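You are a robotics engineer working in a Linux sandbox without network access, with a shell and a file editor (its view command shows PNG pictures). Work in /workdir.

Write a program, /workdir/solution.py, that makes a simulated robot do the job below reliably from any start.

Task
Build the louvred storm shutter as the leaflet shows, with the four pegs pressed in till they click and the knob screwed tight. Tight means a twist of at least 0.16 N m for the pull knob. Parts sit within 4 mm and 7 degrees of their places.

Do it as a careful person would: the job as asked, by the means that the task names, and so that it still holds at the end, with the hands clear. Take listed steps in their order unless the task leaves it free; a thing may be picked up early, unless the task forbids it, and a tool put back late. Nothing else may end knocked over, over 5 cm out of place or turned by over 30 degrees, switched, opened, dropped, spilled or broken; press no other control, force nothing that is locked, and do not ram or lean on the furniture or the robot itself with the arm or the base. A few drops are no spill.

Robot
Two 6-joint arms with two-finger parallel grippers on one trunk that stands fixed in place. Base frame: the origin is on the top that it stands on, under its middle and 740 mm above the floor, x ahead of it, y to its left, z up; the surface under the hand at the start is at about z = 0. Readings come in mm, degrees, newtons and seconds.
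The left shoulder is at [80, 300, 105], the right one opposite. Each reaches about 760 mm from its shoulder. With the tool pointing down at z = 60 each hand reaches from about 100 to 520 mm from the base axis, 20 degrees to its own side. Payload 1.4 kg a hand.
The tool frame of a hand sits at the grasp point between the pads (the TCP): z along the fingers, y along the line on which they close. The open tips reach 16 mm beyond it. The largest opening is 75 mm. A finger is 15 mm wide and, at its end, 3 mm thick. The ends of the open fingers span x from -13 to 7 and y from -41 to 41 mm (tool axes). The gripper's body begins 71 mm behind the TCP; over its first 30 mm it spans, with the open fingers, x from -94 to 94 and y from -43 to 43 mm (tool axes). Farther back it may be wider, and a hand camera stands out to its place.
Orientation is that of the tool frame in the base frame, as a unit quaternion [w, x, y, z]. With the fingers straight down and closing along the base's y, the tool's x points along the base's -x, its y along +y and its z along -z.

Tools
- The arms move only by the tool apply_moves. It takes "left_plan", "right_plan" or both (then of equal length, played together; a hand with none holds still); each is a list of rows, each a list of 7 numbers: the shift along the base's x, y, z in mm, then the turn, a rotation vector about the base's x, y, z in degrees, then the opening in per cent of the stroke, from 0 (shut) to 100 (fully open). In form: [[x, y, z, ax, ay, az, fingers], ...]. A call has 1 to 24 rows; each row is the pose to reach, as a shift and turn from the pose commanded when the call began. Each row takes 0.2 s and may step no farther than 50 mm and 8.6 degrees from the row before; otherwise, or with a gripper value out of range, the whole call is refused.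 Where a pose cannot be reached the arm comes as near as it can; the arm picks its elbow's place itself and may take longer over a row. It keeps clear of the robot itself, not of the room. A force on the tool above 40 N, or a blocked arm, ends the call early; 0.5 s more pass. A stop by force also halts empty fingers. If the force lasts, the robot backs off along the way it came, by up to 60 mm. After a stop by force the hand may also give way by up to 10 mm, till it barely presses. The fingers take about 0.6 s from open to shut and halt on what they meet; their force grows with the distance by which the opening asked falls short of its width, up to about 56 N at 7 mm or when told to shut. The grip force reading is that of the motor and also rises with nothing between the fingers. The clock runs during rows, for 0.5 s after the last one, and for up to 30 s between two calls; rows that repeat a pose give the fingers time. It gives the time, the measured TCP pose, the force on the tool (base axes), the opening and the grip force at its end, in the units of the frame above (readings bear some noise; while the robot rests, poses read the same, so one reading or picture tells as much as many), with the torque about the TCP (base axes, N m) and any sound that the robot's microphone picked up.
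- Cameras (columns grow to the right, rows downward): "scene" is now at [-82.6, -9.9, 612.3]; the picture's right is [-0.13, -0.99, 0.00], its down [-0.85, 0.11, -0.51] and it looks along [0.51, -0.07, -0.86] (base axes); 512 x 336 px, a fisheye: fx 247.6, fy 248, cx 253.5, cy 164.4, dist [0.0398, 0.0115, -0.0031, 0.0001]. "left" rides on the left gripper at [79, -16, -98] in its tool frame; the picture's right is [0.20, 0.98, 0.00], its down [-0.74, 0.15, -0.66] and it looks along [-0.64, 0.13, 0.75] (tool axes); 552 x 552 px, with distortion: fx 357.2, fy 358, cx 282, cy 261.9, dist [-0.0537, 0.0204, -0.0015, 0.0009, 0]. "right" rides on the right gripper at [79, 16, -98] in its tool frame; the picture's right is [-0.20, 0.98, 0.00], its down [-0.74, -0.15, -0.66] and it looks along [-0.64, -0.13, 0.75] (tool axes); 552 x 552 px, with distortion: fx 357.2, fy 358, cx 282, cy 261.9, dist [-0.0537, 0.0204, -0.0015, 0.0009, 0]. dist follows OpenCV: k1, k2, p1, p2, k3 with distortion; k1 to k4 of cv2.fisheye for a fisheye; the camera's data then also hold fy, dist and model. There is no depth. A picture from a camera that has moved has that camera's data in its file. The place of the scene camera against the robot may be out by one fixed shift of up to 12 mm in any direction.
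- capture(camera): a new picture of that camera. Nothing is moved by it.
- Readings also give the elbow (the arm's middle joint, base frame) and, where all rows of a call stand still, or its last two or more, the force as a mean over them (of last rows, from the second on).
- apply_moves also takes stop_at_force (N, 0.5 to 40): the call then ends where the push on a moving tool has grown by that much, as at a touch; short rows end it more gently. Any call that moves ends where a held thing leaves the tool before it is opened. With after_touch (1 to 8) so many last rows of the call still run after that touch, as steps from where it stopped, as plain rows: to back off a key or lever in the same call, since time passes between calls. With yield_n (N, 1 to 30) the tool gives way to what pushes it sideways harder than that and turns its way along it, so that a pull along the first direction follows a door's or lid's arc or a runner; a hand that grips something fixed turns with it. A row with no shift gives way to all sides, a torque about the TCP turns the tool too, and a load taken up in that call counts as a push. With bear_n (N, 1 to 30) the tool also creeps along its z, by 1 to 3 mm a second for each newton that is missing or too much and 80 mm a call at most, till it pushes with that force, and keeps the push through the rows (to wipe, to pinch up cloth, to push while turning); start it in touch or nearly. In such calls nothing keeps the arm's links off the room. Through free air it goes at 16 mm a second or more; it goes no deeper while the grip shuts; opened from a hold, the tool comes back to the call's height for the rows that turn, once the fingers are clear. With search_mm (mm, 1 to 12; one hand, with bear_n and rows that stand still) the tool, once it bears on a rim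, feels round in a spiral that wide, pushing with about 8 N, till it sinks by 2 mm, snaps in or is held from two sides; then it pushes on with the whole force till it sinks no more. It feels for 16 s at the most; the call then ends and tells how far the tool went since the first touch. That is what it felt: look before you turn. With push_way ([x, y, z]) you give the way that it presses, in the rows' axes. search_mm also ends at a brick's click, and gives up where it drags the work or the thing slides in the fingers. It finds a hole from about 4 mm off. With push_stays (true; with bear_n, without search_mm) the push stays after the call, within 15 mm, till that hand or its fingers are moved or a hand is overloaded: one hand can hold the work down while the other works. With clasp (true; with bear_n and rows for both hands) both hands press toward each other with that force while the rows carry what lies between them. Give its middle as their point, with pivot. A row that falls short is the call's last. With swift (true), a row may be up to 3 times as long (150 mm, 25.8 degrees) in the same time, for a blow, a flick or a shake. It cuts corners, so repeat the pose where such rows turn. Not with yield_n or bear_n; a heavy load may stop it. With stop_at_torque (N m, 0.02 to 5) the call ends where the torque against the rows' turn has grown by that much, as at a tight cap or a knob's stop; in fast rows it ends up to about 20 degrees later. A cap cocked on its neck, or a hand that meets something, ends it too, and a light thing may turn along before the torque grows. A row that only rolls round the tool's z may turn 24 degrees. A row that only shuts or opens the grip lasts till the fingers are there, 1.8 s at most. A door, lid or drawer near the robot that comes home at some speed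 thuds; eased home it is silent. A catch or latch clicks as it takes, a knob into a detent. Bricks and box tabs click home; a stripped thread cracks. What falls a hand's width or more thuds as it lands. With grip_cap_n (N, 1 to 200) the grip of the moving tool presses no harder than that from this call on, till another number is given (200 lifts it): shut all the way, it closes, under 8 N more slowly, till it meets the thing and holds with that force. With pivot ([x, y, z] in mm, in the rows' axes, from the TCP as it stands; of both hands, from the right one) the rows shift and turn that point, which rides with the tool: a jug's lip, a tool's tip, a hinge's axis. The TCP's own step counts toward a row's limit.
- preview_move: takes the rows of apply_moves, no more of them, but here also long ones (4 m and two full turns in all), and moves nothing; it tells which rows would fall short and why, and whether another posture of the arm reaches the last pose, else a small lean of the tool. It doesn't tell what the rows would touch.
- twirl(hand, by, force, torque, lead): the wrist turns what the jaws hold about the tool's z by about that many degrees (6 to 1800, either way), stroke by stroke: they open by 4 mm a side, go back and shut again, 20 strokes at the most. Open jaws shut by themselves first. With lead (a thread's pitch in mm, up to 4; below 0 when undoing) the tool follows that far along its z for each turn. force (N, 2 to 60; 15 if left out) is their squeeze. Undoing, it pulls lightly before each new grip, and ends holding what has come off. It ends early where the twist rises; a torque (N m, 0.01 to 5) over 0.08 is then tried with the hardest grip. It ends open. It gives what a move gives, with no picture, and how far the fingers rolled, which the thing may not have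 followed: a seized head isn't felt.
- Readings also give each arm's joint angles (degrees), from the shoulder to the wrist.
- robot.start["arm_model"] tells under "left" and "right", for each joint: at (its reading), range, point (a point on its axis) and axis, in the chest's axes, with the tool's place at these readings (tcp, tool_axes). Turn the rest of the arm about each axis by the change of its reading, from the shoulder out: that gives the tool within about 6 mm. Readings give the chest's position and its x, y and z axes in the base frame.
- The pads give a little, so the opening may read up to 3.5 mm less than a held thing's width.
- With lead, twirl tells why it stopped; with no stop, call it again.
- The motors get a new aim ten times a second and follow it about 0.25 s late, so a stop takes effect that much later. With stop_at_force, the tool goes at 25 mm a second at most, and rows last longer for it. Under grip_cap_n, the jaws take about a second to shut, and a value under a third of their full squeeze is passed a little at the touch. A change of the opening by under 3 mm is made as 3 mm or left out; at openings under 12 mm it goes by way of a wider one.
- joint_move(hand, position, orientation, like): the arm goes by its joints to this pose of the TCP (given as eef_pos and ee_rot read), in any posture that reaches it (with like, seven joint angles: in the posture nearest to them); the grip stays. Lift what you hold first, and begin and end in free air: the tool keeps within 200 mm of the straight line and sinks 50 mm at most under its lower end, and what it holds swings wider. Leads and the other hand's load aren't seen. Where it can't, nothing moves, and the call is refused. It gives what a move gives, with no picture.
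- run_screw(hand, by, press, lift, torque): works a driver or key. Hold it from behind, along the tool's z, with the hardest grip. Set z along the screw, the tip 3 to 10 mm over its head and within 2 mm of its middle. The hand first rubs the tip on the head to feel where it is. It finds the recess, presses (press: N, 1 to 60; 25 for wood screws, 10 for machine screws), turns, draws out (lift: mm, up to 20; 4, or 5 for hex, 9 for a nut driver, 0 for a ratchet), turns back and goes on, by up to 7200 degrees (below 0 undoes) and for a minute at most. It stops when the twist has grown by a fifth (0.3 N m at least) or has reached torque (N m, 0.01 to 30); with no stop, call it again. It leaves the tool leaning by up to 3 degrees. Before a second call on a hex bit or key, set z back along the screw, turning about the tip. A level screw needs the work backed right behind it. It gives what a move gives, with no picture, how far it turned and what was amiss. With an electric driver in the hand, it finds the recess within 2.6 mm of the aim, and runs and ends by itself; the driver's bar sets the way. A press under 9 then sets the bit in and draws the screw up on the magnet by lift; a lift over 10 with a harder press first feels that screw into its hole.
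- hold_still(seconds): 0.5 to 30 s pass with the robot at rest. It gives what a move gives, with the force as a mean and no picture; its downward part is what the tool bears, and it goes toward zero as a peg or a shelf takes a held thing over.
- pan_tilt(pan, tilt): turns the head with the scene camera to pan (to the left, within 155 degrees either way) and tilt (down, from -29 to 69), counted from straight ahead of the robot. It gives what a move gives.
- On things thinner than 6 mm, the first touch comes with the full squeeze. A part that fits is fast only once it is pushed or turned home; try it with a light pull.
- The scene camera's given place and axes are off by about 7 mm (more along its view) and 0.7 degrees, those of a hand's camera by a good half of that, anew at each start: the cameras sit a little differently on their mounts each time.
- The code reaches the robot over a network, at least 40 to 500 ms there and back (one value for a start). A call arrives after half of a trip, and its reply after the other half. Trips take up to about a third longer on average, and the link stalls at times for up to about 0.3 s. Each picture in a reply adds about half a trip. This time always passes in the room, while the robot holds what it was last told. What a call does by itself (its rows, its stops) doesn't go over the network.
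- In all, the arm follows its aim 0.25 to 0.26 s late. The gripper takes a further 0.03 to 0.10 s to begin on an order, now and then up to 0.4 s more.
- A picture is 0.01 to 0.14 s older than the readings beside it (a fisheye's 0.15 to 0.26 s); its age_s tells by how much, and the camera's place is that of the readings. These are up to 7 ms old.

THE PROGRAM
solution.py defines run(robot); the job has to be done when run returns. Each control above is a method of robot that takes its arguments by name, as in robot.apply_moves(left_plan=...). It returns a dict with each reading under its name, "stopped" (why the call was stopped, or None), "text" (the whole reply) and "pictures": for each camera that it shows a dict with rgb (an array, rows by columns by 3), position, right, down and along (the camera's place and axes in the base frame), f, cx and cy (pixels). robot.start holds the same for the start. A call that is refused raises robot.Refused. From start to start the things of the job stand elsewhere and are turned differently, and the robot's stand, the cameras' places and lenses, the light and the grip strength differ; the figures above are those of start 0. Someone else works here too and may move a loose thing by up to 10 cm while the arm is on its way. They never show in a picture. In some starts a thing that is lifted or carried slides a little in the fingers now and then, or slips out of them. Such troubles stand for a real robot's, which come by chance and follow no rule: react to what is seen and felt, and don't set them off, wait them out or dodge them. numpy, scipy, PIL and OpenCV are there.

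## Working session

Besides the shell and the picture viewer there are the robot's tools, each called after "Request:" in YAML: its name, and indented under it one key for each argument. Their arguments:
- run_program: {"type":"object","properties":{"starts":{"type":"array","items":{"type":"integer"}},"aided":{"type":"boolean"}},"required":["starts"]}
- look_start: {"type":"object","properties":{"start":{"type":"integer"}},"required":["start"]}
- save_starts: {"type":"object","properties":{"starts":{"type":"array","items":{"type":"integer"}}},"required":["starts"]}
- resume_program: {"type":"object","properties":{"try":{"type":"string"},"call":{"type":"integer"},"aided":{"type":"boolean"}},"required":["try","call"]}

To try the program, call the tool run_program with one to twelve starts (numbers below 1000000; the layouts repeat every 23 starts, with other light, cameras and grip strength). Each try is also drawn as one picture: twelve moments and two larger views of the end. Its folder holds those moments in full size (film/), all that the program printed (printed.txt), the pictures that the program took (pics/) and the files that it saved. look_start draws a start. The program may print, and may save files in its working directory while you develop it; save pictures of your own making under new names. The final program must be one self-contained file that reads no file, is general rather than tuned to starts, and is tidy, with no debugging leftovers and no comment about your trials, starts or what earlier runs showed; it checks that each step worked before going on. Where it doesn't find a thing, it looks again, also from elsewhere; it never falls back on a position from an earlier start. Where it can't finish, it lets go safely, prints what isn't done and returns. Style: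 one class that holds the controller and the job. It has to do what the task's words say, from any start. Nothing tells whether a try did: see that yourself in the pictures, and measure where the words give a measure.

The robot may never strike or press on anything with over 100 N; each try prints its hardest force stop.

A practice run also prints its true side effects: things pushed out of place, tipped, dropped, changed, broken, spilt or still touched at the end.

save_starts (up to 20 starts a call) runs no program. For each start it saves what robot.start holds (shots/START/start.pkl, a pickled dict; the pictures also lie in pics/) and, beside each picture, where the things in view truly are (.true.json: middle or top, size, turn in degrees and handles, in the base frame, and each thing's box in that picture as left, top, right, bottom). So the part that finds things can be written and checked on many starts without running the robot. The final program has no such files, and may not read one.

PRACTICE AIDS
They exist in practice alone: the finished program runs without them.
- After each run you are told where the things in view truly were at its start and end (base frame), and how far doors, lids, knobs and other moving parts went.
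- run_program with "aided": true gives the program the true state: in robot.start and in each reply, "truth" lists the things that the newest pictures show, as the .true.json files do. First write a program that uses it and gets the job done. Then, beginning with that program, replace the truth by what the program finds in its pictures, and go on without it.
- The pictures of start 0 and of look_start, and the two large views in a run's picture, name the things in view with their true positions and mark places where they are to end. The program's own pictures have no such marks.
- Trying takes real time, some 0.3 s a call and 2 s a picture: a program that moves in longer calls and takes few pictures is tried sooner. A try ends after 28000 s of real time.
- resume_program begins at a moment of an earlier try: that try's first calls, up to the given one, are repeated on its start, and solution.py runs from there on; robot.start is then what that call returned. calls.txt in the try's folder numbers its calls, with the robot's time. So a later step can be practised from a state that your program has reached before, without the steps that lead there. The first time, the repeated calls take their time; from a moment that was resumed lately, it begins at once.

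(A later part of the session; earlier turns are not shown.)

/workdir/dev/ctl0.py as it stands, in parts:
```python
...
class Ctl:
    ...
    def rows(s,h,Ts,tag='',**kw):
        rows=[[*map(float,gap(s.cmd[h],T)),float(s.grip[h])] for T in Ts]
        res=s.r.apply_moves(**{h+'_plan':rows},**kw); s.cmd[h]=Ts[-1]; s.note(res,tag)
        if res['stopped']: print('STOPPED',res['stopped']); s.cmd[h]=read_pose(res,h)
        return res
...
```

View /workdir/v/a.png

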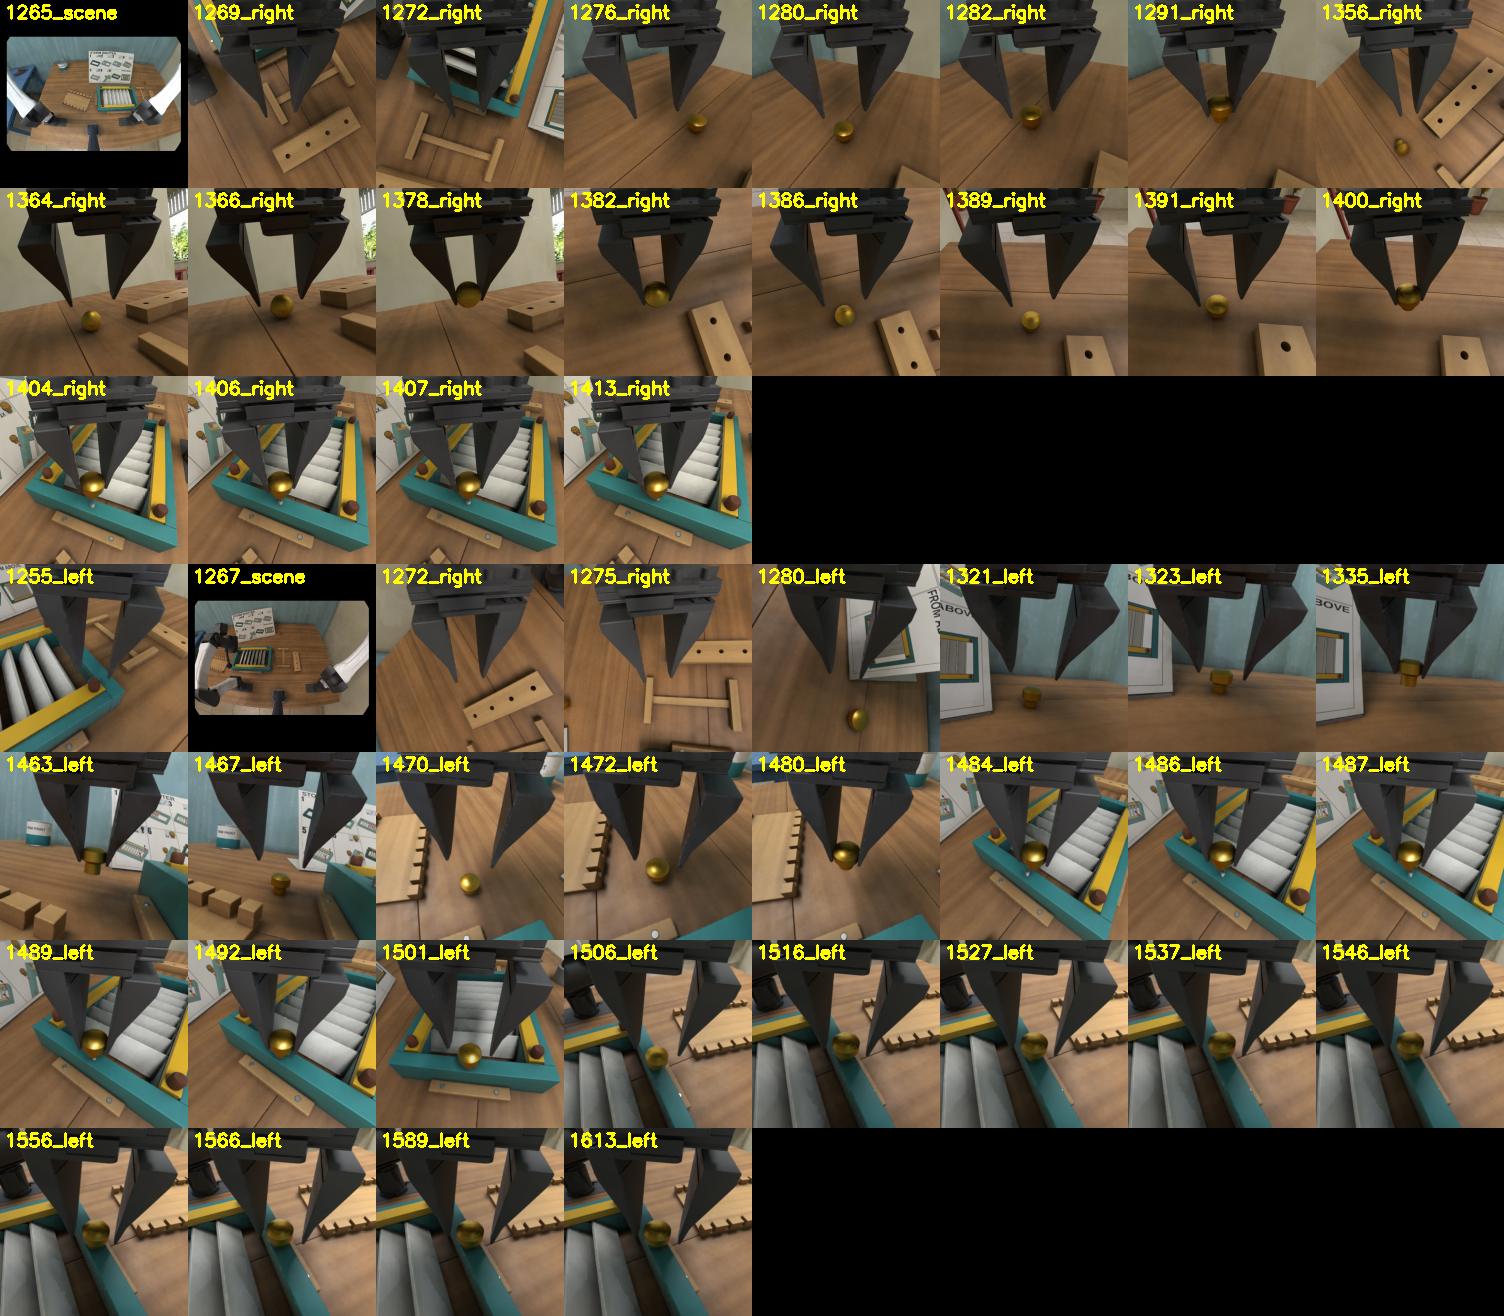

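```bash
cd /workdir/dev; python - <<'E'
import glob,os,cv2,numpy as np
fs=sorted(glob.glob('/workdir/runs/066_start194/pics/*.png'),key=lambda f:int(os.path.basename(f).split('_')[0]))
N=[int(os.path.basename(f).split('_')[0]) for f in fs]; rows=[]
for n in (298,333,661,911,1047):
    i=N.index(n); r=[]
    for f in fs[i-1:i+4]:
        im=cv2.imread(f); im=cv2.resize(im if 'scene' in f else im[::-1,::-1].copy(),(190,190),interpolation=cv2.INTER_AREA); cv2.putText(im,os.path.basename(f)[:-4],(4,18),0,.6,(0,255,255),2); r.append(im)
    rows.append(np.hstack(r))
cv2.imwrite('/workdir/v/a.png',np.vstack(rows))
E
ls /workdir; cat /workdir/runs/066_start*/printed.txt | sort | uniq -c | cut -c1-120
```

```text
dev
dev_old1
pics
runs
shots
solution.py
start0
v
      2 Setback: the cover strip is not where it was.
      1 Setback: the knob is not where it was.
      1 Setback: the left arm was stopped: stopped in row 8 (left hand): the held thing left the tool; the commanded pos
      1 Setback: the peg has not clicked.
      6 Setback: the peg is not where it was.
      2 Setback: the right arm was stopped: out of reach.
      1 Setback: the right arm was stopped: stopped in row 1 (right hand): the held thing left the tool; the commanded p
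      1 Setback: the right hand missed the cover strip.
      1 Setback: the right hand missed the peg.
     12 The shutter is built.
```

View /workdir/v/a.png

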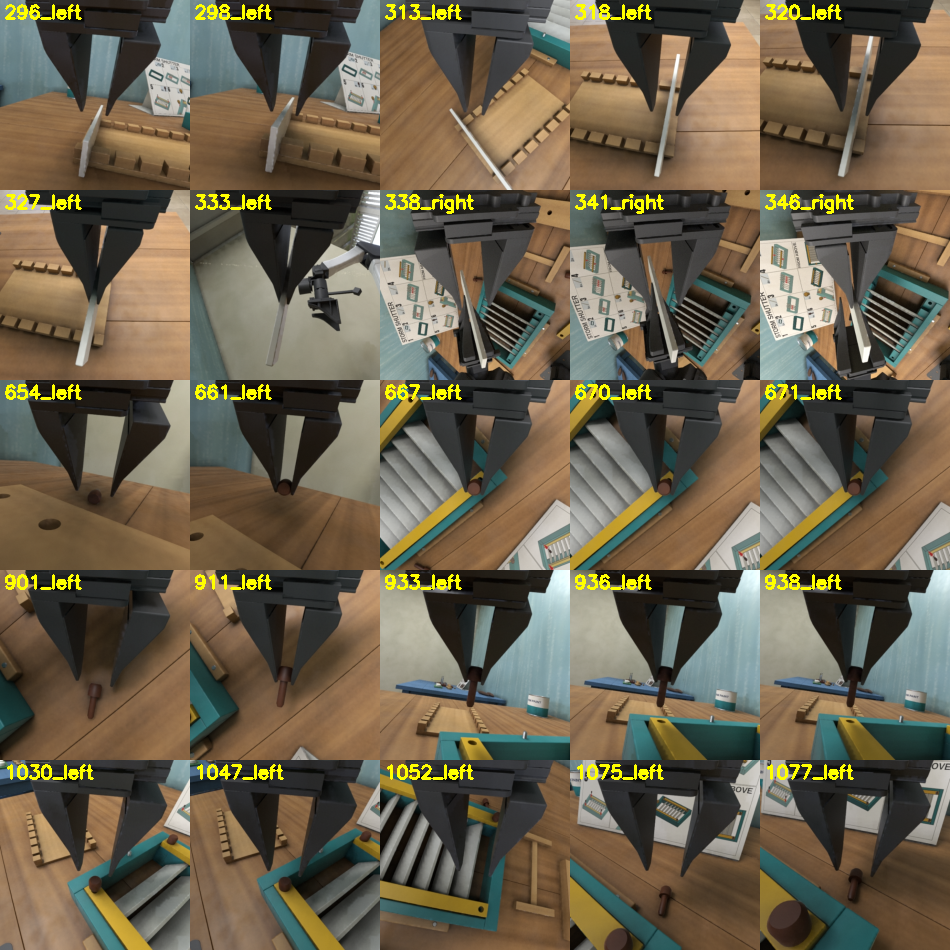

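```bash
cd /workdir && cmp solution.py dev/final_066.py && echo "identical to the file run in batch 066" && python3 -m py_compile solution.py && echo compiles && wc -l solution.py && grep -nE "^(class|def|import|from) " solution.py && (grep -nE "\bopen\(|np\.load|pickle|imread|imwrite|truth|aided" solution.py || echo "no file access or truth use")
```

```text
identical to the file run in batch 066
compiles
2288 solution.py
2:import contextlib
3:import itertools
4:import math
5:import re
7:import cv2
8:import numpy as np
9:from scipy.sparse.csgraph import dijkstra
10:from scipy.spatial import ConvexHull
11:from scipy.spatial.distance import cdist
12:from scipy.spatial.transform import Rotation
19:def unit(v):
23:def turn(rotvec):
29:def shift(v):
35:def fan(axis, angles):
39:def combined(*factors):
47:def random_turns(count, random):
53:def cross(a, b):
57:def pose_of(position, x, z):
66:def inverse(T):
73:def apply(T, points):
77:def nudged(T, step):
85:def gap(T, goal):
91:def carried(offset):
98:def spread(T, mm, degrees):
104:def length(v):
108:def angle(a, b):
124:def arm_base(hand):
128:def arm_chain(hand, q):
152:def forward(hand, q):
156:def jacobian(hand, q):
162:def joints_for(hand, T):
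182:def joint_room(q):
190:def cheapest_path(costs, checked_cost, patience):
216:def box(x, y, z):
220:def prism(outline, x):
224:def lathe(profile, centre=(0, 0), sides=20):
232:class Shape:
284:class Picture:
474:class Fit:
500:def frame_solids():
518:def gripper_solids(hand, width):
530:def nominal_mount(hand):
538:class Grasp:
546:def pinches(spot, down, along, depth, width, pitches, best=0, cost=0.0, final=False):
560:class Kind(Shape):
656:def gravity_torques(hand, q):
665:def tool_balls(hand, width, T):
673:def steepest(T):
678:def between(balls, others):
683:class Thing:
720:class Arm:
816:class Room:
845:class Setback(Exception):
849:class Place:
867:class Seat(Place):
893:class ShutterBuilder:
2287:def run(robot):
no file access or truth use
```

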